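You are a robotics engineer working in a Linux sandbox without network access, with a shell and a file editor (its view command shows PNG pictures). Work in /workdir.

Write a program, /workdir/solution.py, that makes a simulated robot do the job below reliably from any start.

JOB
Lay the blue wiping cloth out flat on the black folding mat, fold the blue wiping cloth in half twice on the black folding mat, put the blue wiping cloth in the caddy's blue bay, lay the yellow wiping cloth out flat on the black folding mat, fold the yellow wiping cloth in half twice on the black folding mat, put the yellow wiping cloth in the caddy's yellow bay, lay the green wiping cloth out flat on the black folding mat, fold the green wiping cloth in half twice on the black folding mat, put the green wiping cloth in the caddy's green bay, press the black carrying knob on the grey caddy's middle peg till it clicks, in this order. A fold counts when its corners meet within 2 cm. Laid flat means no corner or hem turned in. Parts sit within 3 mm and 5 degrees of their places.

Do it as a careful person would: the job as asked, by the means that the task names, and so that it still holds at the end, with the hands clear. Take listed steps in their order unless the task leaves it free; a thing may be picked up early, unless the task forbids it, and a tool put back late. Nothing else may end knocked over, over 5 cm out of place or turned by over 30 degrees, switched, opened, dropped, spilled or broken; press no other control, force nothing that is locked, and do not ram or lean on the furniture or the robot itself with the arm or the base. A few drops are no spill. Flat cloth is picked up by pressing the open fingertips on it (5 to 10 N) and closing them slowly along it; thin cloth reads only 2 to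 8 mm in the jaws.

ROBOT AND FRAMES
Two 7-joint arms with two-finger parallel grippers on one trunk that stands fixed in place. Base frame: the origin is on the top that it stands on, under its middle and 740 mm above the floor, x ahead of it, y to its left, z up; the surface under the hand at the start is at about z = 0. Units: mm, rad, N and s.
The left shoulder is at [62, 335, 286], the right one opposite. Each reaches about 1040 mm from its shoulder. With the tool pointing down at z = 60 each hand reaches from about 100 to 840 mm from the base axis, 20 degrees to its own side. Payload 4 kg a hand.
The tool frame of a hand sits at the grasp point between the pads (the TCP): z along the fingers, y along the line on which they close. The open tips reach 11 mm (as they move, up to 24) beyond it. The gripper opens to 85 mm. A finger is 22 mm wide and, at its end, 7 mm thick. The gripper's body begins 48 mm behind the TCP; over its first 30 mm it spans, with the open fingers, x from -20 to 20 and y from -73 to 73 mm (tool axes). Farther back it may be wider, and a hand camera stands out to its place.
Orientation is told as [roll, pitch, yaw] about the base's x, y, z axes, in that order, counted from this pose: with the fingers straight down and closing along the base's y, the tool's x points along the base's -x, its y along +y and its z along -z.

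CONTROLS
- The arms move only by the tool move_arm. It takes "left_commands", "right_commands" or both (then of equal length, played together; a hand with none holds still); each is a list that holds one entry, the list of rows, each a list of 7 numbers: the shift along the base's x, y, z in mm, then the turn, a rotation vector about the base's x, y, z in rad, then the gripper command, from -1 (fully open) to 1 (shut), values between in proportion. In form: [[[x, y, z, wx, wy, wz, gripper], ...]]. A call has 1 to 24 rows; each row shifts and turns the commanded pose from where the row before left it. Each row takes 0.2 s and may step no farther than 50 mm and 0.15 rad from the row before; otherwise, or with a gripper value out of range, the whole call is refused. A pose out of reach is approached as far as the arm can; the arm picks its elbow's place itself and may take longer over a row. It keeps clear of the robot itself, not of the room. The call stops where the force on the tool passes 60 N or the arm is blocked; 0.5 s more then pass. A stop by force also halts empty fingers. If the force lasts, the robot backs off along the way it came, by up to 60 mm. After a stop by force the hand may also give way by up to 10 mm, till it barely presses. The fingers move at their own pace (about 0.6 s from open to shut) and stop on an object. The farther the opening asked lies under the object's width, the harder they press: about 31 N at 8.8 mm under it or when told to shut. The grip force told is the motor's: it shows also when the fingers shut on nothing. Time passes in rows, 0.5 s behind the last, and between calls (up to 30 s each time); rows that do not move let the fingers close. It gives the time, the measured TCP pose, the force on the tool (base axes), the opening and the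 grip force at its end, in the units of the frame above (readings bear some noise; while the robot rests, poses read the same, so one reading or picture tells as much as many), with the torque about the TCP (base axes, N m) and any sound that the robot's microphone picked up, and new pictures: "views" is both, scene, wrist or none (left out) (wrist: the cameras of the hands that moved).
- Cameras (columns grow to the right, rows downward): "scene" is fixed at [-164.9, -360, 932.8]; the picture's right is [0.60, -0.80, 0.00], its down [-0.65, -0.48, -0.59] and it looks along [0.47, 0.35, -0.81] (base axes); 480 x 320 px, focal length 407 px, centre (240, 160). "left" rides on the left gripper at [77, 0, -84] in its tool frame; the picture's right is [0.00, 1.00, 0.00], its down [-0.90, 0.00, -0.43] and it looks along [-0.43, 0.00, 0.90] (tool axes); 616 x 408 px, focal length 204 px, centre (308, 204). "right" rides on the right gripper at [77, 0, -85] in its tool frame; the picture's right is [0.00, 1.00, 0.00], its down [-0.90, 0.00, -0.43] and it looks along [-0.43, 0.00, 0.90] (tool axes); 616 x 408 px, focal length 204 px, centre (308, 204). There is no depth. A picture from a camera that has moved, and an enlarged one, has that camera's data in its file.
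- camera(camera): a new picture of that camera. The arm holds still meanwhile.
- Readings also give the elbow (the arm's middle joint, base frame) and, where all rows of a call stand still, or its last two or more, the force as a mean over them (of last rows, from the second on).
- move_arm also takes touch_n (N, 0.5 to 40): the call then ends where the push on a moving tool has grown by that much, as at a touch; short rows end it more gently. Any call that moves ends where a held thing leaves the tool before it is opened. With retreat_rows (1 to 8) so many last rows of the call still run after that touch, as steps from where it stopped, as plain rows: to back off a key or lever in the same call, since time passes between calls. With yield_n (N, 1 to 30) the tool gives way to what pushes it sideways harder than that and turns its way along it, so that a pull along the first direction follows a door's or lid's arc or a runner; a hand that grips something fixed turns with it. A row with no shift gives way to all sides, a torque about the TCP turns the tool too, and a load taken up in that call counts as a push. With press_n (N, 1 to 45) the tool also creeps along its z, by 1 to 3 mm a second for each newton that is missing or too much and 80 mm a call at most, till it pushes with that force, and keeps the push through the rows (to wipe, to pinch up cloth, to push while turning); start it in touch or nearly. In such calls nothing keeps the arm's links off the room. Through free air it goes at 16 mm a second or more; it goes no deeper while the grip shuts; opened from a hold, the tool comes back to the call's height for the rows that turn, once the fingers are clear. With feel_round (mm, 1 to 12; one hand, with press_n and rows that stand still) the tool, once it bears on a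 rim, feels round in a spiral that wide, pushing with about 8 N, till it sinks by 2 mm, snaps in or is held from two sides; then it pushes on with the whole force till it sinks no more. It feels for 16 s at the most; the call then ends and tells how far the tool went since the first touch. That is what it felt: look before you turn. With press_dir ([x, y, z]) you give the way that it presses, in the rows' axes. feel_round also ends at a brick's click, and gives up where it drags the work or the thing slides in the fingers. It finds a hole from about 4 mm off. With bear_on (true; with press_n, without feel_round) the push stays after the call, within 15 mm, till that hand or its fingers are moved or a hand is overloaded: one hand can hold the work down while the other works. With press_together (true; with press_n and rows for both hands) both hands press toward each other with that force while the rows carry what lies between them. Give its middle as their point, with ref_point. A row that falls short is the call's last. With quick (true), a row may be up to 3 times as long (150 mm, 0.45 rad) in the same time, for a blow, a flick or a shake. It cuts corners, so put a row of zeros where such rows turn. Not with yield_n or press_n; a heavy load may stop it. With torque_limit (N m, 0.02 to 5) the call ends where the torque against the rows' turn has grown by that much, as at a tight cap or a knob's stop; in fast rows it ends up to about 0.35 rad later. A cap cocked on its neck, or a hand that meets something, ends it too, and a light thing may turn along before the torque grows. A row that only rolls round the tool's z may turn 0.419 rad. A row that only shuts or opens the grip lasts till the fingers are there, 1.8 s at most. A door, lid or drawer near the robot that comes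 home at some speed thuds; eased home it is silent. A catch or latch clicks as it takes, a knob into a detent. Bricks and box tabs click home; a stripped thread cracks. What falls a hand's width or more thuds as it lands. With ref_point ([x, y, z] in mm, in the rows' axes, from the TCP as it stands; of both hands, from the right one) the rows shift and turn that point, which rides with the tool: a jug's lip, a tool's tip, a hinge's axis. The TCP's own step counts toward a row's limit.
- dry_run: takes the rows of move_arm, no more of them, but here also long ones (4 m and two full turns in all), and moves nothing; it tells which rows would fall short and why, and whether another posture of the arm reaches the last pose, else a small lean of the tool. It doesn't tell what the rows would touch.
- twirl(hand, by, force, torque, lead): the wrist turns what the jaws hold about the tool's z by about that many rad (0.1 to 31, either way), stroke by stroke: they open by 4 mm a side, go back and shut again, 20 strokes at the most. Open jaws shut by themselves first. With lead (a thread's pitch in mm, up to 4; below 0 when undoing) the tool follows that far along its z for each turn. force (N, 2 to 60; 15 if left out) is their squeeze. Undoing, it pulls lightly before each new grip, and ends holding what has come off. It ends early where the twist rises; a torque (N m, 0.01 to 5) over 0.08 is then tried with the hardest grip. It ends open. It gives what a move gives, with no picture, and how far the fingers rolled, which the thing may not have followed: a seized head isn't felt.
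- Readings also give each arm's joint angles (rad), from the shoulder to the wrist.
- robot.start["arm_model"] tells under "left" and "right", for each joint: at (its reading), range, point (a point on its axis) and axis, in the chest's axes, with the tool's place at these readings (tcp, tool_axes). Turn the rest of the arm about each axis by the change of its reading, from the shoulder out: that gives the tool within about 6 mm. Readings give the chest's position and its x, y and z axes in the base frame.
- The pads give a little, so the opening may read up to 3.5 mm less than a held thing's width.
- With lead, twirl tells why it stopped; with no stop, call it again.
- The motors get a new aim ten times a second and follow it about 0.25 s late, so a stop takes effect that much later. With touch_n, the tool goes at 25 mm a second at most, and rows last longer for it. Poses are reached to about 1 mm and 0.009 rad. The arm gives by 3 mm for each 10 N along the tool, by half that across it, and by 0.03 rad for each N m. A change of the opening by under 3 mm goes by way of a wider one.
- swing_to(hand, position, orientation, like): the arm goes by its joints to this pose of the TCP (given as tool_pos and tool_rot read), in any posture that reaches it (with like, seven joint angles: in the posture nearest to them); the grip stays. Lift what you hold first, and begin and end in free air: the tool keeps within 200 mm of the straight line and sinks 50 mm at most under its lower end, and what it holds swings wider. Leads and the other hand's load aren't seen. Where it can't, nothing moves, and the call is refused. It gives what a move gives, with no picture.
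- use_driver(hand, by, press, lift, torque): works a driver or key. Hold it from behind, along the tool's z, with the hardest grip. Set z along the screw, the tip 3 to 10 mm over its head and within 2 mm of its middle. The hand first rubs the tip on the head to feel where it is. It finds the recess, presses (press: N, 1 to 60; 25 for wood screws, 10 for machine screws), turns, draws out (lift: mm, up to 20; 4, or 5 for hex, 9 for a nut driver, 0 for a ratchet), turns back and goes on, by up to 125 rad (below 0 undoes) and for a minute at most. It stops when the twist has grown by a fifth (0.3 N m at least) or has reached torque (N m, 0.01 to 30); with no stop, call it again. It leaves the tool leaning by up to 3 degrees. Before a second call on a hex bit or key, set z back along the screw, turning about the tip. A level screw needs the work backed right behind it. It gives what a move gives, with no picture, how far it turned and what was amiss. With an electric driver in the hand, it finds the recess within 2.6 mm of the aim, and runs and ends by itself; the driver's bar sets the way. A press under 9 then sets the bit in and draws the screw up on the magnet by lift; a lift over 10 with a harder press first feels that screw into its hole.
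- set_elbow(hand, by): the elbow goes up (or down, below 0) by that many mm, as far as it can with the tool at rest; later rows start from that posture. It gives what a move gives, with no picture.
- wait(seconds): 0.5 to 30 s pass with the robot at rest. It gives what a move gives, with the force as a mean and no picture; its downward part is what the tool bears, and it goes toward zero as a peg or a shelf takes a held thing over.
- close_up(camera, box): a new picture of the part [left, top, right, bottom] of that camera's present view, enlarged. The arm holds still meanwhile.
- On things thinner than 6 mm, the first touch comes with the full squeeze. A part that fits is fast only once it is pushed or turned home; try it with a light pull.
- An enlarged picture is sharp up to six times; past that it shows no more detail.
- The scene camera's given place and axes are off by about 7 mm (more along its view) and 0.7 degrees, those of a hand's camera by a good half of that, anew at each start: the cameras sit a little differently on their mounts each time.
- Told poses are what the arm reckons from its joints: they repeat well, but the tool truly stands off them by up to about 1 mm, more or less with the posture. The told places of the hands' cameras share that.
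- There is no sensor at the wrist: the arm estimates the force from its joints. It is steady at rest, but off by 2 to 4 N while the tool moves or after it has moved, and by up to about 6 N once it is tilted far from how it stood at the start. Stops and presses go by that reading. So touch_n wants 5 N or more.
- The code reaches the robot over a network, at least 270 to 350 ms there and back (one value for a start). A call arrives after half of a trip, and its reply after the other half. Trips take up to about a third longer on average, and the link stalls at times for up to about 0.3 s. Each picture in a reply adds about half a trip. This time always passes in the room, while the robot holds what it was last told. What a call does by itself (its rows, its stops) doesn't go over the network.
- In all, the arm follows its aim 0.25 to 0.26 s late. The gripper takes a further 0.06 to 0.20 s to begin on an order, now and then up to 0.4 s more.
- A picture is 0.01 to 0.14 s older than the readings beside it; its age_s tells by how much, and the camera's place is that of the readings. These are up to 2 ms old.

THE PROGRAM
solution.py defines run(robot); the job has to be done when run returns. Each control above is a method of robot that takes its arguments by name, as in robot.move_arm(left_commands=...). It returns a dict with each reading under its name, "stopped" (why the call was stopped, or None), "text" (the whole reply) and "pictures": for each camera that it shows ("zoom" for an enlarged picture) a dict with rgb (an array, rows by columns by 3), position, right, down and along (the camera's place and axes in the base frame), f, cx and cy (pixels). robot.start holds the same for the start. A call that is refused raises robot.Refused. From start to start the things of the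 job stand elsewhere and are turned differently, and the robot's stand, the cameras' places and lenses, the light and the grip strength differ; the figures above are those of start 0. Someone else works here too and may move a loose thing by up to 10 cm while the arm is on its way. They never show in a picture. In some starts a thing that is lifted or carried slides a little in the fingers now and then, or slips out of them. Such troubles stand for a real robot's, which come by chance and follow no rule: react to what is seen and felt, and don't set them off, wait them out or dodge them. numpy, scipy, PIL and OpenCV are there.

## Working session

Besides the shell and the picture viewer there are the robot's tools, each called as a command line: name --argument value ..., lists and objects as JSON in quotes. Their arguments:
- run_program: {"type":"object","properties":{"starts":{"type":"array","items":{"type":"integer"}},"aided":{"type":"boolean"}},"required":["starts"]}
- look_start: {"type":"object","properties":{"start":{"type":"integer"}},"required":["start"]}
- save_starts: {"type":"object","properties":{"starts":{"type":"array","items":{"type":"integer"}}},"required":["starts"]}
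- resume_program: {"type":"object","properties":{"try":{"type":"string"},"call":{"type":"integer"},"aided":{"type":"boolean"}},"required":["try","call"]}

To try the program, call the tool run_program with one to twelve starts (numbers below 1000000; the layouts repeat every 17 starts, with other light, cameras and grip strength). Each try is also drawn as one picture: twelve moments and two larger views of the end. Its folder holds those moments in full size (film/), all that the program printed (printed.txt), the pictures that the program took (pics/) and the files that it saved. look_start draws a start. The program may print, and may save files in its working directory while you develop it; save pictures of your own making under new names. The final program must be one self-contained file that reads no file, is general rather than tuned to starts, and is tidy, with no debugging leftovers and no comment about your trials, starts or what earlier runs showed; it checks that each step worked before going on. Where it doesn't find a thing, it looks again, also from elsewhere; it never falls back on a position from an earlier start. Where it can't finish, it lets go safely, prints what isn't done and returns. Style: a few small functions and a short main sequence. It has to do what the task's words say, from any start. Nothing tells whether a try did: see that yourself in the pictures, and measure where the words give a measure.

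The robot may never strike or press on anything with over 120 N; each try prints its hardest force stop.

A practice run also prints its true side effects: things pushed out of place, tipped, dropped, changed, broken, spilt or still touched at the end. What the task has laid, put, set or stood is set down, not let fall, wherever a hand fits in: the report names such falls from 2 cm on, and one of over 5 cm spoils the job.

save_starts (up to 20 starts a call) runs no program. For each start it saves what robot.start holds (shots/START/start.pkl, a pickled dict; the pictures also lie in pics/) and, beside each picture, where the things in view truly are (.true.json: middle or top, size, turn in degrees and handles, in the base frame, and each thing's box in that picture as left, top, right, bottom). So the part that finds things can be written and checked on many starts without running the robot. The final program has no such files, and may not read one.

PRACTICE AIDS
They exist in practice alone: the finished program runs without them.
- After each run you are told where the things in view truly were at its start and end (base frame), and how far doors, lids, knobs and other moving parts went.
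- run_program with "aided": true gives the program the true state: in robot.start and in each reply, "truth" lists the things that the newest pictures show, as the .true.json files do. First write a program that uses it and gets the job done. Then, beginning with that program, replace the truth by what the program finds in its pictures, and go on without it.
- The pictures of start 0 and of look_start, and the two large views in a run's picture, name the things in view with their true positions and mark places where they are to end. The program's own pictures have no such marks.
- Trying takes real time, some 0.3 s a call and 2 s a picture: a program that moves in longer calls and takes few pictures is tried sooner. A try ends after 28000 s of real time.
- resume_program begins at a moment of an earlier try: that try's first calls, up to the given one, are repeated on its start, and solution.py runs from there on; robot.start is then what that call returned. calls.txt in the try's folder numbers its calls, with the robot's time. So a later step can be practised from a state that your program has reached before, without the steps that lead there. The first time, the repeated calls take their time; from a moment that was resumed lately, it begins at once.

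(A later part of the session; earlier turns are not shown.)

run_program --starts '[3,8,15,16,11,14,23,28,31,7,5,2]' --aided true

```text
start 3: the program ran to its end; ended at 1464 s after 551 calls; force stops 0; side effects: none; picture: runs/089_start3/film.png
truly, at the start (base frame, mm): blue wiping cloth middle [322.0, -119.0, 16.0], its own corners [[384.0, -26.0, 3.0], [365.0, -140.0, 3.0], [355.0, -238.0, 11.0], [269.0, -97.0, 3.0]], 41% lying open; black folding mat top [360.0, -95.0, 2.0], turned -90.0 degrees; caddy's blue bay top [278.0, 165.0, 4.0], turned -90.0 degrees; yellow wiping cloth middle [280.0, -384.0, 17.0], its own corners [[225.0, -385.0, 19.0], [236.0, -473.0, 1.0], [383.0, -318.0, 1.0], [223.0, -278.0, 1.0]], 41% lying open; caddy's yellow bay top [278.0, 330.0, 4.0], turned -90.0 degrees; green wiping cloth middle [486.0, -381.0, 21.0], its own corners [[454.0, -296.0, 1.0], [549.0, -347.0, 1.0], [562.0, -432.0, 1.0], [461.0, -483.0, 9.0]], 29% lying open; caddy's green bay top [443.0, 165.0, 4.0], turned -90.0 degrees; black carrying knob middle [442.0, 233.0, 29.0], turned 84.0 degrees; glove box middle [670.0, 140.0, 30.0], turned -93.0 degrees; swab box middle [670.0, -70.0, 23.0], turned -91.0 degrees; hand paste tin middle [670.0, -260.0, 30.0], turned -90.0 degrees; hairnet box middle [670.0, -460.0, 35.0], turned -87.0 degrees; grey caddy middle [360.0, 248.0, 27.0], turned -90.0 degrees
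truly, at the end (base frame, mm): blue wiping cloth middle [285.0, 157.0, 7.0], its own corners [[342.0, 212.0, 13.0], [346.0, 211.0, 12.0], [348.0, 207.0, 5.0], [341.0, 205.0, 5.0]], 27% lying open; black folding mat top [360.0, -95.0, 2.0], turned -90.0 degrees; caddy's blue bay top [278.0, 165.0, 4.0], turned -90.0 degrees; yellow wiping cloth middle [335.0, -94.0, 13.0], its own corners [[440.0, -107.0, 8.0], [373.0, -75.0, 3.0], [203.0, -74.0, 7.0], [279.0, -63.0, 3.0]], 41% lying open; caddy's yellow bay top [278.0, 330.0, 4.0], turned -90.0 degrees; green wiping cloth middle [486.0, -381.0, 21.0], its own corners [[454.0, -296.0, 1.0], [549.0, -347.0, 1.0], [562.0, -432.0, 1.0], [461.0, -483.0, 9.0]], 29% lying open; caddy's green bay top [443.0, 165.0, 4.0], turned -90.0 degrees; black carrying knob middle [439.0, 323.0, 29.0], turned 86.0 degrees; grey caddy middle [360.0, 248.0, 27.0], turned -90.0 degrees; swab box middle [670.0, -70.0, 23.0], turned -91.0 degrees; glove box middle [670.0, 140.0, 30.0], turned -93.0 degrees

start 8: the program ran to its end; ended at 1270 s after 457 calls; force stops 1, the hardest at 60 N; side effects: none; picture: runs/089_start8/film.png
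truly, at the start (base frame, mm): blue wiping cloth middle [361.0, -55.0, 16.0], its own corners [[411.0, 36.0, 3.0], [421.0, -78.0, 3.0], [356.0, -182.0, 3.0], [312.0, -21.0, 3.0]], 44% lying open; black folding mat top [360.0, -95.0, 2.0], turned -90.0 degrees; caddy's blue bay top [278.0, 165.0, 4.0], turned -90.0 degrees; yellow wiping cloth middle [262.0, -342.0, 20.0], its own corners [[208.0, -341.0, 13.0], [224.0, -433.0, 9.0], [354.0, -282.0, 1.0], [231.0, -246.0, 1.0]], 35% lying open; green wiping cloth middle [489.0, -428.0, 15.0], its own corners [[395.0, -331.0, 2.0], [531.0, -386.0, 1.0], [581.0, -450.0, 1.0], [477.0, -552.0, 5.0]], 41% lying open; caddy's green bay top [443.0, 165.0, 4.0], turned -90.0 degrees; black carrying knob middle [510.0, 385.0, 29.0], turned -56.0 degrees; glove box middle [670.0, 140.0, 30.0], turned -93.0 degrees; hand paste tin middle [670.0, -260.0, 30.0], turned -90.0 degrees; swab box middle [670.0, -70.0, 23.0], turned -91.0 degrees; hairnet box middle [670.0, -460.0, 35.0], turned -87.0 degrees; grey caddy middle [360.0, 248.0, 27.0], turned -90.0 degrees
truly, at the end (base frame, mm): blue wiping cloth middle [358.0, -82.0, 4.0], its own corners [[476.0, -207.0, 11.0], [476.0, 35.0, 3.0], [243.0, 43.0, 16.0], [264.0, -177.0, 5.0]], 96% lying open; black folding mat top [360.0, -95.0, 2.0], turned -90.0 degrees; caddy's blue bay top [278.0, 165.0, 4.0], turned -90.0 degrees; yellow wiping cloth middle [263.0, -340.0, 19.0], its own corners [[209.0, -340.0, 11.0], [226.0, -434.0, 11.0], [361.0, -283.0, 1.0], [231.0, -246.0, 1.0]], 35% lying open; green wiping cloth middle [489.0, -428.0, 15.0], its own corners [[395.0, -331.0, 2.0], [531.0, -386.0, 1.0], [581.0, -450.0, 1.0], [477.0, -552.0, 5.0]], 41% lying open;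 caddy's green bay top [443.0, 165.0, 4.0], turned -90.0 degrees; black carrying knob middle [510.0, 385.0, 29.0], turned -56.0 degrees; grey caddy middle [360.0, 248.0, 27.0], turned -90.0 degrees; glove box middle [670.0, 140.0, 30.0], turned -93.0 degrees; swab box middle [670.0, -70.0, 23.0], turned -91.0 degrees

start 15: the program ran to its end; ended at 1277 s after 450 calls; force stops 0; side effects: none; picture: runs/089_start15/film.png
truly, at the start (base frame, mm): blue wiping cloth middle [356.0, -57.0, 18.0], its own corners [[413.0, 34.0, 3.0], [431.0, -84.0, 3.0], [382.0, -93.0, 12.0], [320.0, -31.0, 3.0]], 34% lying open; black folding mat top [360.0, -95.0, 2.0], turned -90.0 degrees; caddy's blue bay top [278.0, 165.0, 4.0], turned -90.0 degrees; yellow wiping cloth middle [276.0, -395.0, 16.0], its own corners [[226.0, -404.0, 10.0], [245.0, -495.0, 7.0], [409.0, -354.0, 2.0], [220.0, -290.0, 1.0]], 45% lying open; caddy's yellow bay top [278.0, 330.0, 4.0], turned -90.0 degrees; green wiping cloth middle [484.0, -408.0, 18.0], its own corners [[420.0, -322.0, 20.0], [528.0, -356.0, 1.0], [576.0, -426.0, 1.0], [499.0, -522.0, 6.0]], 34% lying open; caddy's green bay top [443.0, 165.0, 4.0], turned -90.0 degrees; black carrying knob middle [409.0, 321.0, 29.0], turned 124.0 degrees; glove box middle [670.0, 140.0, 30.0], turned -93.0 degrees; swab box middle [670.0, -70.0, 23.0], turned -91.0 degrees; hairnet box middle [670.0, -460.0, 35.0], turned -87.0 degrees; hand paste tin middle [670.0, -260.0, 30.0], turned -90.0 degrees; grey caddy middle [360.0, 248.0, 27.0], turned -90.0 degrees
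truly, at the end (base frame, mm): blue wiping cloth middle [283.0, 158.0, 9.0], its own corners [[347.0, 214.0, 8.0], [331.0, 201.0, 21.0], [350.0, 197.0, 13.0], [342.0, 215.0, 15.0]], 27% lying open; black folding mat top [360.0, -95.0, 2.0], turned -90.0 degrees; caddy's blue bay top [278.0, 165.0, 4.0], turned -90.0 degrees; yellow wiping cloth middle [348.0, -69.0, 6.0], its own corners [[448.0, 54.0, 4.0], [260.0, 18.0, 3.0], [241.0, -194.0, 4.0], [468.0, -169.0, 3.0]], 87% lying open; caddy's yellow bay top [278.0, 330.0, 4.0], turned -90.0 degrees; green wiping cloth middle [482.0, -406.0, 14.0], its own corners [[375.0, -329.0, 1.0], [530.0, -356.0, 1.0], [575.0, -427.0, 1.0], [503.0, -527.0, 6.0]], 43% lying open; caddy's green bay top [443.0, 165.0, 4.0], turned -90.0 degrees; black carrying knob middle [409.0, 321.0, 29.0], turned 124.0 degrees; grey caddy middle [360.0, 248.0, 27.0], turned -90.0 degrees; glove box middle [670.0, 140.0, 30.0], turned -93.0 degrees; swab box middle [670.0, -70.0, 23.0], turned -91.0 degrees

start 16: the program ran to its end; ended at 1251 s after 448 calls; force stops 0; side effects: none; picture: runs/089_start16/film.png
truly, at the start (base frame, mm): blue wiping cloth middle [382.0, -69.0, 17.0], its own corners [[461.0, -6.0, 3.0], [442.0, -111.0, 3.0], [359.0, -199.0, 3.0], [341.0, -18.0, 3.0]], 43% lying open; black folding mat top [360.0, -95.0, 2.0], turned -90.0 degrees; caddy's blue bay top [278.0, 165.0, 4.0], turned -90.0 degrees; yellow wiping cloth middle [256.0, -346.0, 16.0], its own corners [[209.0, -352.0, 18.0], [220.0, -447.0, 1.0], [360.0, -290.0, 1.0], [189.0, -246.0, 3.0]], 41% lying open; caddy's yellow bay top [278.0, 330.0, 4.0], turned -90.0 degrees; green wiping cloth middle [494.0,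 -443.0, 16.0], its own corners [[365.0, -417.0, 2.0], [513.0, -388.0, 1.0], [582.0, -390.0, 1.0], [530.0, -519.0, 1.0]], 38% lying open; caddy's green bay top [443.0, 165.0, 4.0], turned -90.0 degrees; black carrying knob middle [377.0, 332.0, 29.0], turned 37.0 degrees; grey caddy middle [360.0, 248.0, 27.0], turned -90.0 degrees; hairnet box middle [670.0, -460.0, 35.0], turned -87.0 degrees; glove box middle [670.0, 140.0, 30.0], turned -93.0 degrees; hand paste tin middle [670.0, -260.0, 30.0], turned -90.0 degrees; swab box middle [670.0, -70.0, 23.0], turned -91.0 degrees
truly, at the end (base frame, mm): blue wiping cloth middle [284.0, 158.0, 7.0], its own corners [[343.0, 216.0, 9.0], [347.0, 211.0, 11.0], [339.0, 214.0, 11.0], [329.0, 219.0, 5.0]], 26% lying open; black folding mat top [360.0, -95.0, 2.0], turned -90.0 degrees; caddy's blue bay top [278.0, 165.0, 4.0], turned -90.0 degrees; yellow wiping cloth middle [291.0, 325.0, 8.0], its own corners [[354.0, 380.0, 11.0], [341.0, 382.0, 13.0], [346.0, 381.0, 5.0], [353.0, 381.0, 6.0]], 26% lying open; caddy's yellow bay top [278.0, 330.0, 4.0], turned -90.0 degrees; green wiping cloth middle [376.0, -83.0, 12.0], its own corners [[298.0, 29.0, 8.0], [454.0, -52.0, 3.0], [442.0, -203.0, 3.0], [282.0, -155.0, 13.0]], 49% lying open; caddy's green bay top [443.0, 165.0, 4.0], turned -90.0 degrees; black carrying knob middle [377.0, 332.0, 29.0], turned 37.0 degrees; grey caddy middle [360.0, 248.0, 27.0], turned -90.0 degrees; swab box middle [670.0, -70.0, 23.0], turned -91.0 degrees

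start 11: the program ran to its end; ended at 1271 s after 491 calls; force stops 0; side effects: none; picture: runs/089_start11/film.png
truly, at the start (base frame, mm): blue wiping cloth middle [344.0, -61.0, 17.0], its own corners [[392.0, 33.0, 3.0], [395.0, -99.0, 4.0], [367.0, -183.0, 7.0], [296.0, -14.0, 3.0]], 40% lying open; black folding mat top [360.0, -95.0, 2.0], turned -90.0 degrees; caddy's blue bay top [278.0, 165.0, 4.0], turned -90.0 degrees; yellow wiping cloth middle [272.0, -370.0, 14.0], its own corners [[187.0, -371.0, 1.0], [208.0, -444.0, 1.0], [371.0, -325.0, 1.0], [228.0, -249.0, 5.0]], 46% lying open; caddy's yellow bay top [278.0, 330.0, 4.0], turned -90.0 degrees; green wiping cloth middle [501.0, -436.0, 15.0], its own corners [[388.0, -363.0, 1.0], [531.0, -388.0, 1.0], [592.0, -434.0, 1.0], [510.0, -556.0, 7.0]], 39% lying open; caddy's green bay top [443.0, 165.0, 4.0], turned -90.0 degrees; black carrying knob middle [423.0, 280.0, 29.0], turned -14.0 degrees; grey caddy middle [360.0, 248.0, 27.0], turned -90.0 degrees; glove box middle [670.0, 140.0, 30.0], turned -93.0 degrees; hairnet box middle [670.0, -460.0, 35.0], turned -87.0 degrees; hand paste tin middle [670.0, -260.0, 30.0], turned -90.0 degrees; swab box middle [670.0, -70.0, 23.0], turned -91.0 degrees
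truly, at the end (base frame, mm): blue wiping cloth middle [278.0, 163.0, 9.0], its own corners [[331.0, 219.0, 14.0], [331.0, 218.0, 8.0], [346.0, 217.0, 5.0], [338.0, 219.0, 5.0]], 26% lying open; black folding mat top [360.0, -95.0, 2.0], turned -90.0 degrees; caddy's blue bay top [278.0, 165.0, 4.0], turned -90.0 degrees; yellow wiping cloth middle [308.0, -127.0, 14.0], its own corners [[263.0, -194.0, 3.0], [247.0, -124.0, 3.0], [266.0, -36.0, 20.0], [395.0, -130.0, 13.0]], 37% lying open; caddy's yellow bay top [278.0, 330.0, 4.0], turned -90.0 degrees; green wiping cloth middle [501.0, -436.0, 15.0], its own corners [[388.0, -363.0, 1.0], [531.0, -388.0, 1.0], [592.0, -434.0, 1.0], [510.0, -556.0, 7.0]], 39% lying open; caddy's green bay top [443.0, 165.0, 4.0], turned -90.0 degrees; black carrying knob middle [423.0, 280.0, 29.0], turned -14.0 degrees; grey caddy middle [360.0, 248.0, 27.0], turned -90.0 degrees; glove box middle [670.0, 140.0, 30.0], turned -93.0 degrees; swab box middle [670.0, -70.0, 23.0], turned -91.0 degrees

start 14: the program ran to its end; ended at 1332 s after 466 calls; force stops 0; side effects: none; picture: runs/089_start14/film.png
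truly, at the start (base frame, mm): blue wiping cloth middle [319.0, -78.0, 17.0], its own corners [[386.0, 1.0, 3.0], [354.0, -95.0, 3.0], [305.0, -214.0, 31.0], [276.0, -33.0, 3.0]], 40% lying open; black folding mat top [310.0, -95.0, 2.0], turned -90.0 degrees; yellow wiping cloth middle [195.0, -398.0, 15.0], its own corners [[142.0, -400.0, 20.0], [166.0, -466.0, 1.0], [321.0, -356.0, 1.0], [161.0, -288.0, 2.0]], 39% lying open; green wiping cloth middle [449.0, -397.0, 16.0], its own corners [[330.0, -329.0, 1.0], [484.0, -328.0, 1.0], [545.0, -393.0, 1.0], [457.0, -519.0, 7.0]], 41% lying open; caddy's green bay top [393.0, 165.0, 4.0], turned -90.0 degrees; black carrying knob middle [490.0, 304.0, 26.0], turned -108.0 degrees; hairnet box middle [620.0, -460.0, 35.0], turned -87.0 degrees; glove box middle [620.0, 140.0, 30.0], turned -93.0 degrees; hand paste tin middle [620.0, -260.0, 30.0], turned -90.0 degrees; grey caddy middle [310.0, 248.0, 27.0], turned -90.0 degrees; swab box middle [620.0, -70.0, 23.0], turned -91.0 degrees
truly, at the end (base frame, mm): blue wiping cloth middle [218.0, 159.0, 8.0], its own corners [[273.0, 205.0, 11.0], [277.0, 203.0, 11.0], [288.0, 217.0, 8.0], [279.0, 218.0, 9.0]], 28% lying open; black folding mat top [310.0, -95.0, 2.0], turned -90.0 degrees; caddy's blue bay top [228.0, 165.0, 4.0], turned -90.0 degrees; yellow wiping cloth middle [360.0, -28.0, 6.0], its own corners [[315.0, 34.0, 6.0], [308.0, 31.0, 3.0], [308.0, 34.0, 4.0], [314.0, 35.0, 5.0]], 25% lying open; caddy's yellow bay top [228.0, 330.0, 4.0], turned -90.0 degrees; green wiping cloth middle [449.0, -397.0, 16.0], its own corners [[336.0, -317.0, 1.0], [484.0, -328.0, 1.0], [545.0, -393.0, 1.0], [458.0, -520.0, 8.0]], 41% lying open; caddy's green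 bay top [393.0, 165.0, 4.0], turned -90.0 degrees; black carrying knob middle [490.0, 304.0, 26.0], turned -108.0 degrees; grey caddy middle [310.0, 248.0, 27.0], turned -90.0 degrees; swab box middle [620.0, -70.0, 23.0], turned -91.0 degrees; glove box middle [620.0, 140.0, 30.0], turned -93.0 degrees

start 23: the program ran to its end; ended at 1266 s after 468 calls; force stops 0; side effects: none; picture: runs/089_start23/film.png
truly, at the start (base frame, mm): blue wiping cloth middle [374.0, -57.0, 20.0], its own corners [[415.0, 31.0, 3.0], [406.0, -72.0, 3.0], [375.0, -175.0, 3.0], [318.0, -11.0, 22.0]], 32% lying open; black folding mat top [360.0, -95.0, 2.0], turned -90.0 degrees; caddy's blue bay top [278.0, 165.0, 4.0], turned -90.0 degrees; yellow wiping cloth middle [275.0, -389.0, 15.0], its own corners [[225.0, -398.0, 25.0], [237.0, -458.0, 1.0], [407.0, -368.0, 4.0], [226.0, -275.0, 5.0]], 43% lying open; caddy's yellow bay top [278.0, 330.0, 4.0], turned -90.0 degrees; green wiping cloth middle [492.0, -421.0, 14.0], its own corners [[391.0, -338.0, 1.0], [535.0, -395.0, 1.0], [592.0, -435.0, 1.0], [520.0, -530.0, 7.0]], 40% lying open; caddy's green bay top [443.0, 165.0, 4.0], turned -90.0 degrees; black carrying knob middle [474.0, 357.0, 29.0], turned -14.0 degrees; grey caddy middle [360.0, 248.0, 27.0], turned -90.0 degrees; glove box middle [670.0, 140.0, 30.0], turned -93.0 degrees; swab box middle [670.0, -70.0, 23.0], turned -91.0 degrees; hand paste tin middle [670.0, -260.0, 30.0], turned -90.0 degrees; hairnet box middle [670.0, -460.0, 35.0], turned -87.0 degrees
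truly, at the end (base frame, mm): blue wiping cloth middle [288.0, 176.0, 7.0], its own corners [[353.0, 233.0, 5.0], [351.0, 213.0, 17.0], [355.0, 209.0, 9.0], [356.0, 231.0, 9.0]], 28% lying open; black folding mat top [360.0, -95.0, 2.0], turned -90.0 degrees; caddy's blue bay top [278.0, 165.0, 4.0], turned -90.0 degrees; yellow wiping cloth middle [424.0, -85.0, 7.0], its own corners [[438.0, -10.0, 3.0], [365.0, 25.0, 3.0], [390.0, -205.0, 4.0], [360.0, -184.0, 3.0]], 45% lying open; caddy's yellow bay top [278.0, 330.0, 4.0], turned -90.0 degrees; green wiping cloth middle [297.0, -192.0, 21.0], its own corners [[416.0, -222.0, 3.0], [353.0, -194.0, 3.0], [319.0, -130.0, 7.0], [274.0, -162.0, 5.0]], 22% lying open; caddy's green bay top [443.0, 165.0, 4.0], turned -90.0 degrees; black carrying knob middle [474.0, 357.0, 29.0], turned -14.0 degrees; grey caddy middle [360.0, 248.0, 27.0], turned -90.0 degrees; glove box middle [670.0, 140.0, 30.0], turned -93.0 degrees; swab box middle [670.0, -70.0, 23.0], turned -91.0 degrees

start 28: the program ran to its end; ended at 1339 s after 471 calls; force stops 0; side effects: none; picture: runs/089_start28/film.png
truly, at the start (base frame, mm): blue wiping cloth middle [344.0, -61.0, 17.0], its own corners [[392.0, 33.0, 3.0], [395.0, -99.0, 4.0], [367.0, -183.0, 7.0], [296.0, -14.0, 3.0]], 40% lying open; black folding mat top [360.0, -95.0, 2.0], turned -90.0 degrees; caddy's blue bay top [278.0, 165.0, 4.0], turned -90.0 degrees; yellow wiping cloth middle [272.0, -370.0, 14.0], its own corners [[187.0, -371.0, 1.0], [208.0, -444.0, 1.0], [371.0, -325.0, 1.0], [228.0, -249.0, 5.0]], 46% lying open; caddy's yellow bay top [278.0, 330.0, 4.0], turned -90.0 degrees; green wiping cloth middle [501.0, -436.0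, 15.0], its own corners [[388.0, -363.0, 1.0], [531.0, -388.0, 1.0], [592.0, -434.0, 1.0], [510.0, -556.0, 7.0]], 39% lying open; caddy's green bay top [443.0, 165.0, 4.0], turned -90.0 degrees; black carrying knob middle [423.0, 280.0, 29.0], turned -14.0 degrees; glove box middle [670.0, 140.0, 30.0], turned -93.0 degrees; grey caddy middle [360.0, 248.0, 27.0], turned -90.0 degrees; swab box middle [670.0, -70.0, 23.0], turned -91.0 degrees; hand paste tin middle [670.0, -260.0, 30.0], turned -90.0 degrees; hairnet box middle [670.0, -460.0, 35.0], turned -87.0 degrees
truly, at the end (base frame, mm): blue wiping cloth middle [284.0, 160.0, 7.0], its own corners [[344.0, 218.0, 6.0], [336.0, 220.0, 5.0], [348.0, 210.0, 8.0], [351.0, 208.0, 7.0]], 28% lying open; black folding mat top [360.0, -95.0, 2.0], turned -90.0 degrees; caddy's blue bay top [278.0, 165.0, 4.0], turned -90.0 degrees; yellow wiping cloth middle [285.0, 329.0, 7.0], its own corners [[341.0, 381.0, 5.0], [343.0, 381.0, 6.0], [350.0, 386.0, 10.0], [343.0, 384.0, 10.0]], 27% lying open; caddy's yellow bay top [278.0, 330.0, 4.0], turned -90.0 degrees; green wiping cloth middle [359.0, -111.0, 9.0], its own corners [[436.0, -47.0, 21.0], [305.0, -90.0, 3.0], [297.0, -54.0, 10.0], [449.0, -44.0, 9.0]], 36% lying open; caddy's green bay top [443.0, 165.0, 4.0], turned -90.0 degrees; black carrying knob middle [423.0, 280.0, 29.0], turned -14.0 degrees; grey caddy middle [360.0, 248.0, 27.0], turned -90.0 degrees; glove box middle [670.0, 140.0, 30.0], turned -93.0 degrees; swab box middle [670.0, -70.0, 23.0], turned -91.0 degrees

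start 31: the program ran to its end; ended at 1302 s after 440 calls; force stops 0; side effects: none; picture: runs/089_start31/film.png
truly, at the start (base frame, mm): blue wiping cloth middle [319.0, -78.0, 17.0], its own corners [[386.0, 1.0, 3.0], [354.0, -95.0, 3.0], [305.0, -214.0, 31.0], [276.0, -33.0, 3.0]], 40% lying open; black folding mat top [310.0, -95.0, 2.0], turned -90.0 degrees; caddy's blue bay top [228.0, 165.0, 4.0], turned -90.0 degrees; yellow wiping cloth middle [195.0, -398.0, 15.0], its own corners [[142.0, -400.0, 20.0], [166.0, -466.0, 1.0], [321.0, -356.0, 1.0], [161.0, -288.0, 2.0]], 39% lying open; caddy's yellow bay top [228.0, 330.0, 4.0], turned -90.0 degrees; green wiping cloth middle [449.0, -397.0, 16.0], its own corners [[330.0, -329.0, 1.0], [484.0, -328.0, 1.0], [545.0, -393.0, 1.0], [457.0, -519.0, 7.0]], 41% lying open; caddy's green bay top [393.0, 165.0, 4.0], turned -90.0 degrees; black carrying knob middle [490.0, 304.0, 26.0], turned -108.0 degrees; swab box middle [620.0, -70.0, 23.0], turned -91.0 degrees; glove box middle [620.0, 140.0, 30.0], turned -93.0 degrees; hairnet box middle [620.0, -460.0, 35.0], turned -87.0 degrees; hand paste tin middle [620.0, -260.0, 30.0], turned -90.0 degrees; grey caddy middle [310.0, 248.0, 27.0], turned -90.0 degrees
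truly, at the end (base frame, mm): blue wiping cloth middle [235.0, 158.0, 8.0], its own corners [[297.0, 211.0, 7.0], [293.0, 213.0, 10.0], [290.0, 214.0, 5.0], [286.0, 212.0, 12.0]], 27% lying open; black folding mat top [310.0, -95.0, 2.0], turned -90.0 degrees; caddy's blue bay top [228.0, 165.0, 4.0], turned -90.0 degrees; yellow wiping cloth middle [195.0, -398.0, 15.0], its own corners [[142.0, -400.0, 20.0], [166.0, -466.0, 1.0], [321.0, -356.0, 1.0], [161.0, -288.0, 2.0]], 39% lying open; caddy's yellow bay top [228.0, 330.0, 4.0], turned -90.0 degrees; green wiping cloth middle [449.0, -397.0, 16.0], its own corners [[330.0, -329.0, 1.0], [484.0, -328.0, 1.0], [545.0, -393.0, 1.0], [457.0, -519.0, 7.0]], 41% lying open; caddy's green bay top [393.0, 165.0, 4.0], turned -90.0 degrees; black carrying knob middle [490.0, 304.0, 26.0], turned -108.0 degrees; grey caddy middle [310.0, 248.0, 27.0], turned -90.0 degrees

start 7: the program ran to its end; ended at 1257 s after 439 calls; force stops 0; side effects: none; picture: runs/089_start7/film.png
truly, at the start (base frame, mm): blue wiping cloth middle [342.0, -68.0, 16.0], its own corners [[394.0, 14.0, 3.0], [400.0, -107.0, 4.0], [337.0, -195.0, 3.0], [310.0, -10.0, 3.0]], 41% lying open; black folding mat top [360.0, -95.0, 2.0], turned -90.0 degrees; caddy's blue bay top [278.0, 166.0, 4.0], turned -90.0 degrees; yellow wiping cloth middle [242.0, -366.0, 15.0], its own corners [[189.0, -378.0, 14.0], [237.0, -451.0, 1.0], [284.0, -270.0, 1.0], [160.0, -277.0, 1.0]], 39% lying open; caddy's yellow bay top [278.0, 331.0, 4.0], turned -90.0 degrees; green wiping cloth middle [507.0, -389.0, 16.0], its own corners [[386.0, -335.0, 3.0], [544.0, -330.0, 1.0], [587.0, -367.0, 1.0], [547.0, -503.0, 7.0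]], 39% lying open; caddy's green bay top [443.0, 166.0, 4.0], turned -90.0 degrees; black carrying knob middle [475.0, 313.0, 29.0], turned -21.0 degrees; glove box middle [670.0, 140.0, 30.0], turned -93.0 degrees; swab box middle [670.0, -70.0, 23.0], turned -91.0 degrees; grey caddy middle [360.0, 248.0, 27.0], turned -90.0 degrees; hand paste tin middle [670.0, -260.0, 30.0], turned -90.0 degrees
truly, at the end (base frame, mm): blue wiping cloth middle [275.0, 160.0, 8.0], its own corners [[338.0, 222.0, 5.0], [325.0, 213.0, 7.0], [331.0, 203.0, 11.0], [337.0, 223.0, 6.0]], 28% lying open; black folding mat top [360.0, -95.0, 2.0], turned -90.0 degrees; caddy's blue bay top [278.0, 165.0, 4.0], turned -90.0 degrees; yellow wiping cloth middle [281.0, 334.0, 8.0], its own corners [[346.0, 372.0, 13.0], [336.0, 377.0, 11.0], [347.0, 390.0, 5.0], [348.0, 391.0, 6.0]], 28% lying open; caddy's yellow bay top [278.0, 330.0, 4.0], turned -90.0 degrees; green wiping cloth middle [296.0, -64.0, 14.0], its own corners [[326.0, -3.0, 4.0], [345.0, -154.0, 19.0], [375.0, -71.0, 6.0], [262.0, 20.0, 3.0]], 28% lying open; caddy's green bay top [443.0, 165.0, 4.0], turned -90.0 degrees; black carrying knob middle [475.0, 313.0, 29.0], turned -21.0 degrees; grey caddy middle [360.0, 248.0, 27.0], turned -90.0 degrees; glove box middle [670.0, 140.0, 30.0], turned -93.0 degrees; swab box middle [670.0, -70.0, 23.0], turned -91.0 degrees

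start 5: the program ran to its end; ended at 1410 s after 497 calls; force stops 0; side effects: none; picture: runs/089_start5/film.png
truly, at the start (base frame, mm): blue wiping cloth middle [339.0, -49.0, 17.0], its own corners [[345.0, 41.0, 3.0], [382.0, -77.0, 3.0], [373.0, -162.0, 11.0], [297.0, -19.0, 4.0]], 42% lying open; black folding mat top [360.0, -95.0, 2.0], turned -90.0 degrees; caddy's blue bay top [278.0, 166.0, 4.0], turned -90.0 degrees; yellow wiping cloth middle [246.0, -372.0, 23.0], its own corners [[181.0, -368.0, 5.0], [192.0, -438.0, 6.0], [364.0, -379.0, 1.0], [238.0, -269.0, 1.0]], 33% lying open; caddy's yellow bay top [278.0, 331.0, 4.0], turned -90.0 degrees; green wiping cloth middle [506.0, -396.0, 17.0], its own corners [[432.0, -331.0, 23.0], [527.0, -343.0, 1.0], [599.0, -369.0, 1.0], [562.0, -504.0, 7.0]], 36% lying open; caddy's green bay top [443.0, 166.0, 4.0], turned -90.0 degrees; black carrying knob middle [405.0, 313.0, 29.0], turned -152.0 degrees; grey caddy middle [360.0, 248.0, 27.0], turned -90.0 degrees; glove box middle [670.0, 140.0, 30.0], turned -93.0 degrees; swab box middle [670.0, -70.0, 23.0], turned -91.0 degrees; hand paste tin middle [670.0, -260.0, 30.0], turned -90.0 degrees
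truly, at the end (base frame, mm): blue wiping cloth middle [281.0, 166.0, 8.0], its own corners [[343.0, 207.0, 12.0], [340.0, 222.0, 6.0], [343.0, 225.0, 5.0], [334.0, 213.0, 10.0]], 27% lying open; black folding mat top [360.0, -95.0, 2.0], turned -90.0 degrees; caddy's blue bay top [277.0, 165.0, 4.0], turned -90.0 degrees; yellow wiping cloth middle [278.0, 335.0, 7.0], its own corners [[336.0, 384.0, 13.0], [332.0, 398.0, 5.0], [339.0, 394.0, 6.0], [340.0, 377.0, 11.0]], 28% lying open; caddy's yellow bay top [277.0, 330.0, 4.0], turned -90.0 degrees; green wiping cloth middle [328.0, -90.0, 13.0], its own corners [[215.0, -19.0, 3.0], [391.0, -29.0, 7.0], [378.0, -72.0, 3.0], [275.0, -118.0, 10.0]], 49% lying open; caddy's green bay top [442.0, 165.0, 4.0], turned -90.0 degrees; black carrying knob middle [405.0, 313.0, 29.0], turned -152.0 degrees; grey caddy middle [360.0, 248.0, 27.0], turned -90.0 degrees; swab box middle [670.0, -70.0, 23.0], turned -91.0 degrees; glove box middle [670.0, 140.0, 30.0], turned -93.0 degrees

start 2: the program ran to its end; ended at 1267 s after 471 calls; force stops 0; side effects: none; picture: runs/089_start2/film.png
truly, at the start (base frame, mm): blue wiping cloth middle [280.0, -46.0, 16.0], its own corners [[321.0, 49.0, 3.0], [348.0, -71.0, 3.0], [271.0, -175.0, 3.0], [228.0, -1.0, 3.0]], 44% lying open; black folding mat top [310.0, -95.0, 2.0], turned -90.0 degrees; caddy's blue bay top [228.0, 165.0, 4.0], turned -90.0 degrees; yellow wiping cloth middle [206.0, -341.0, 14.0], its own corners [[164.0, -367.0, 1.0], [208.0, -448.0, 1.0], [286.0, -234.0, 3.0], [117.0, -258.0, 1.0]], 42% lying open; caddy's yellow bay top [228.0, 330.0, 4.0], turned -90.0 degrees; green wiping cloth middle [438.0, -369.0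, 21.0], its own corners [[358.0, -324.0, 1.0], [479.0, -340.0, 1.0], [525.0, -390.0, 1.0], [451.0, -471.0, 9.0]], 28% lying open; caddy's green bay top [393.0, 165.0, 4.0], turned -90.0 degrees; black carrying knob middle [403.0, 284.0, 29.0], turned 61.0 degrees; hairnet box middle [620.0, -460.0, 35.0], turned -87.0 degrees; hand paste tin middle [620.0, -260.0, 30.0], turned -90.0 degrees; glove box middle [620.0, 140.0, 30.0], turned -93.0 degrees; swab box middle [620.0, -70.0, 23.0], turned -91.0 degrees; grey caddy middle [310.0, 248.0, 27.0], turned -90.0 degrees
truly, at the end (base frame, mm): blue wiping cloth middle [330.0, -89.0, 4.0], its own corners [[449.0, 35.0, 3.0], [449.0, -208.0, 3.0], [211.0, -205.0, 8.0], [232.0, 14.0, 24.0]], 95% lying open; black folding mat top [310.0, -95.0, 2.0], turned -90.0 degrees; caddy's blue bay top [228.0, 165.0, 4.0], turned -90.0 degrees; yellow wiping cloth middle [206.0, -341.0, 14.0], its own corners [[164.0, -367.0, 1.0], [208.0, -448.0, 1.0], [286.0, -234.0, 3.0], [117.0, -258.0, 1.0]], 42% lying open; caddy's yellow bay top [228.0, 330.0, 4.0], turned -90.0 degrees; green wiping cloth middle [438.0, -369.0, 21.0], its own corners [[358.0, -324.0, 1.0], [479.0, -340.0, 1.0], [525.0, -390.0, 1.0], [451.0, -471.0, 9.0]], 28% lying open; caddy's green bay top [393.0, 165.0, 4.0], turned -90.0 degrees; black carrying knob middle [403.0, 284.0, 29.0], turned 61.0 degrees; grey caddy middle [310.0, 248.0, 27.0], turned -90.0 degrees; swab box middle [620.0, -70.0, 23.0], turned -91.0 degrees; glove box middle [620.0, 140.0, 30.0], turned -93.0 degrees
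```

```bash
cd /workdir && python3 dev/t10.py 089; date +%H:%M
```

```text
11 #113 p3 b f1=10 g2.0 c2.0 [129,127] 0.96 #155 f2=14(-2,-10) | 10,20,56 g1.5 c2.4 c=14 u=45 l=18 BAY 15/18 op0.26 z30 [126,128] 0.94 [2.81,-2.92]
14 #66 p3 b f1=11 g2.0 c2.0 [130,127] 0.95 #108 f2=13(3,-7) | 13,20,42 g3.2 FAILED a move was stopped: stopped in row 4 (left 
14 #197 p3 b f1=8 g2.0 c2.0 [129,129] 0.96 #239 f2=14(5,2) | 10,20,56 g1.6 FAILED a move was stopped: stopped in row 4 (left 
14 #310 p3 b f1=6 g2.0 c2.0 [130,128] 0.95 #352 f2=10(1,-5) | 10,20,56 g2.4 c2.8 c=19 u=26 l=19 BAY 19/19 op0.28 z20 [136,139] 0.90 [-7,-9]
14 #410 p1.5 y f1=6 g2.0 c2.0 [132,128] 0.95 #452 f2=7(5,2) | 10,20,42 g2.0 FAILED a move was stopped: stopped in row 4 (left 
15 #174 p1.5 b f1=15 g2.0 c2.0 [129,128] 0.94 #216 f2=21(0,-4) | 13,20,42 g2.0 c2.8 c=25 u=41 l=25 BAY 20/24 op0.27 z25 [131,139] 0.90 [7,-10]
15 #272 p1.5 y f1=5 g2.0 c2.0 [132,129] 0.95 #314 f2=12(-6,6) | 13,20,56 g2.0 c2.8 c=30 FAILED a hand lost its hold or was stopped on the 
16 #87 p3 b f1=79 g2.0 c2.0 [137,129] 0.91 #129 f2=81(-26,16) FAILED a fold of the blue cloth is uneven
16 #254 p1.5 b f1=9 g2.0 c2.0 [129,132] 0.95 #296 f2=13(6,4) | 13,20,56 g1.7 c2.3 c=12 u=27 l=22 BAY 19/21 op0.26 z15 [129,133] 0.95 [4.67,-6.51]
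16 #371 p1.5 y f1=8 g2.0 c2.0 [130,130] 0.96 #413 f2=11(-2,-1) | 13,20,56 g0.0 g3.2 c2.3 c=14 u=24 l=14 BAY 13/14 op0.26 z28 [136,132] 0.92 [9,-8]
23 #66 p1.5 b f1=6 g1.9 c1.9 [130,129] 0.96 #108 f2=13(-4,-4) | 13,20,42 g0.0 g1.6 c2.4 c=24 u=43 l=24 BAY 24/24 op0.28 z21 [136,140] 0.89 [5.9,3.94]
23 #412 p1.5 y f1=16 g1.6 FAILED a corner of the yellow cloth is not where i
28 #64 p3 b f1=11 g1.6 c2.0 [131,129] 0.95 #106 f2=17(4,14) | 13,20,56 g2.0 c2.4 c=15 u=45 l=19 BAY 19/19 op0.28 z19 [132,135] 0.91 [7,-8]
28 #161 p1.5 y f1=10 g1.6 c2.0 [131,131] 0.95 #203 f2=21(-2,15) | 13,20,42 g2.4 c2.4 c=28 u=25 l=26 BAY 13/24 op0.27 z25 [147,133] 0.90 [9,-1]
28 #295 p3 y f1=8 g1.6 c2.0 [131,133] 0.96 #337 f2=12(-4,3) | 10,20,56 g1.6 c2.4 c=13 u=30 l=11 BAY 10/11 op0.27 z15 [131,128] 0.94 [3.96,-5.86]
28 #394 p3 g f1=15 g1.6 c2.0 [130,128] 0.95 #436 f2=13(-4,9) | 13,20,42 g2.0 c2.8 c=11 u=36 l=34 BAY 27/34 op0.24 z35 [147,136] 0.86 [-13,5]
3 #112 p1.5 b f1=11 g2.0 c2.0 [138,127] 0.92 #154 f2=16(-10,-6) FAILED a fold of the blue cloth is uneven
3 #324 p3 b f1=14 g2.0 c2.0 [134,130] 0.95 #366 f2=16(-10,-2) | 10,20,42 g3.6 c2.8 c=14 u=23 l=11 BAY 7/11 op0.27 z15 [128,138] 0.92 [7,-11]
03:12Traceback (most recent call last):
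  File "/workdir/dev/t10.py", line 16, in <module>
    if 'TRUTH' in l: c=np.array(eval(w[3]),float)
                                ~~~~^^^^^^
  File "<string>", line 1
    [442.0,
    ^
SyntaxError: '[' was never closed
```

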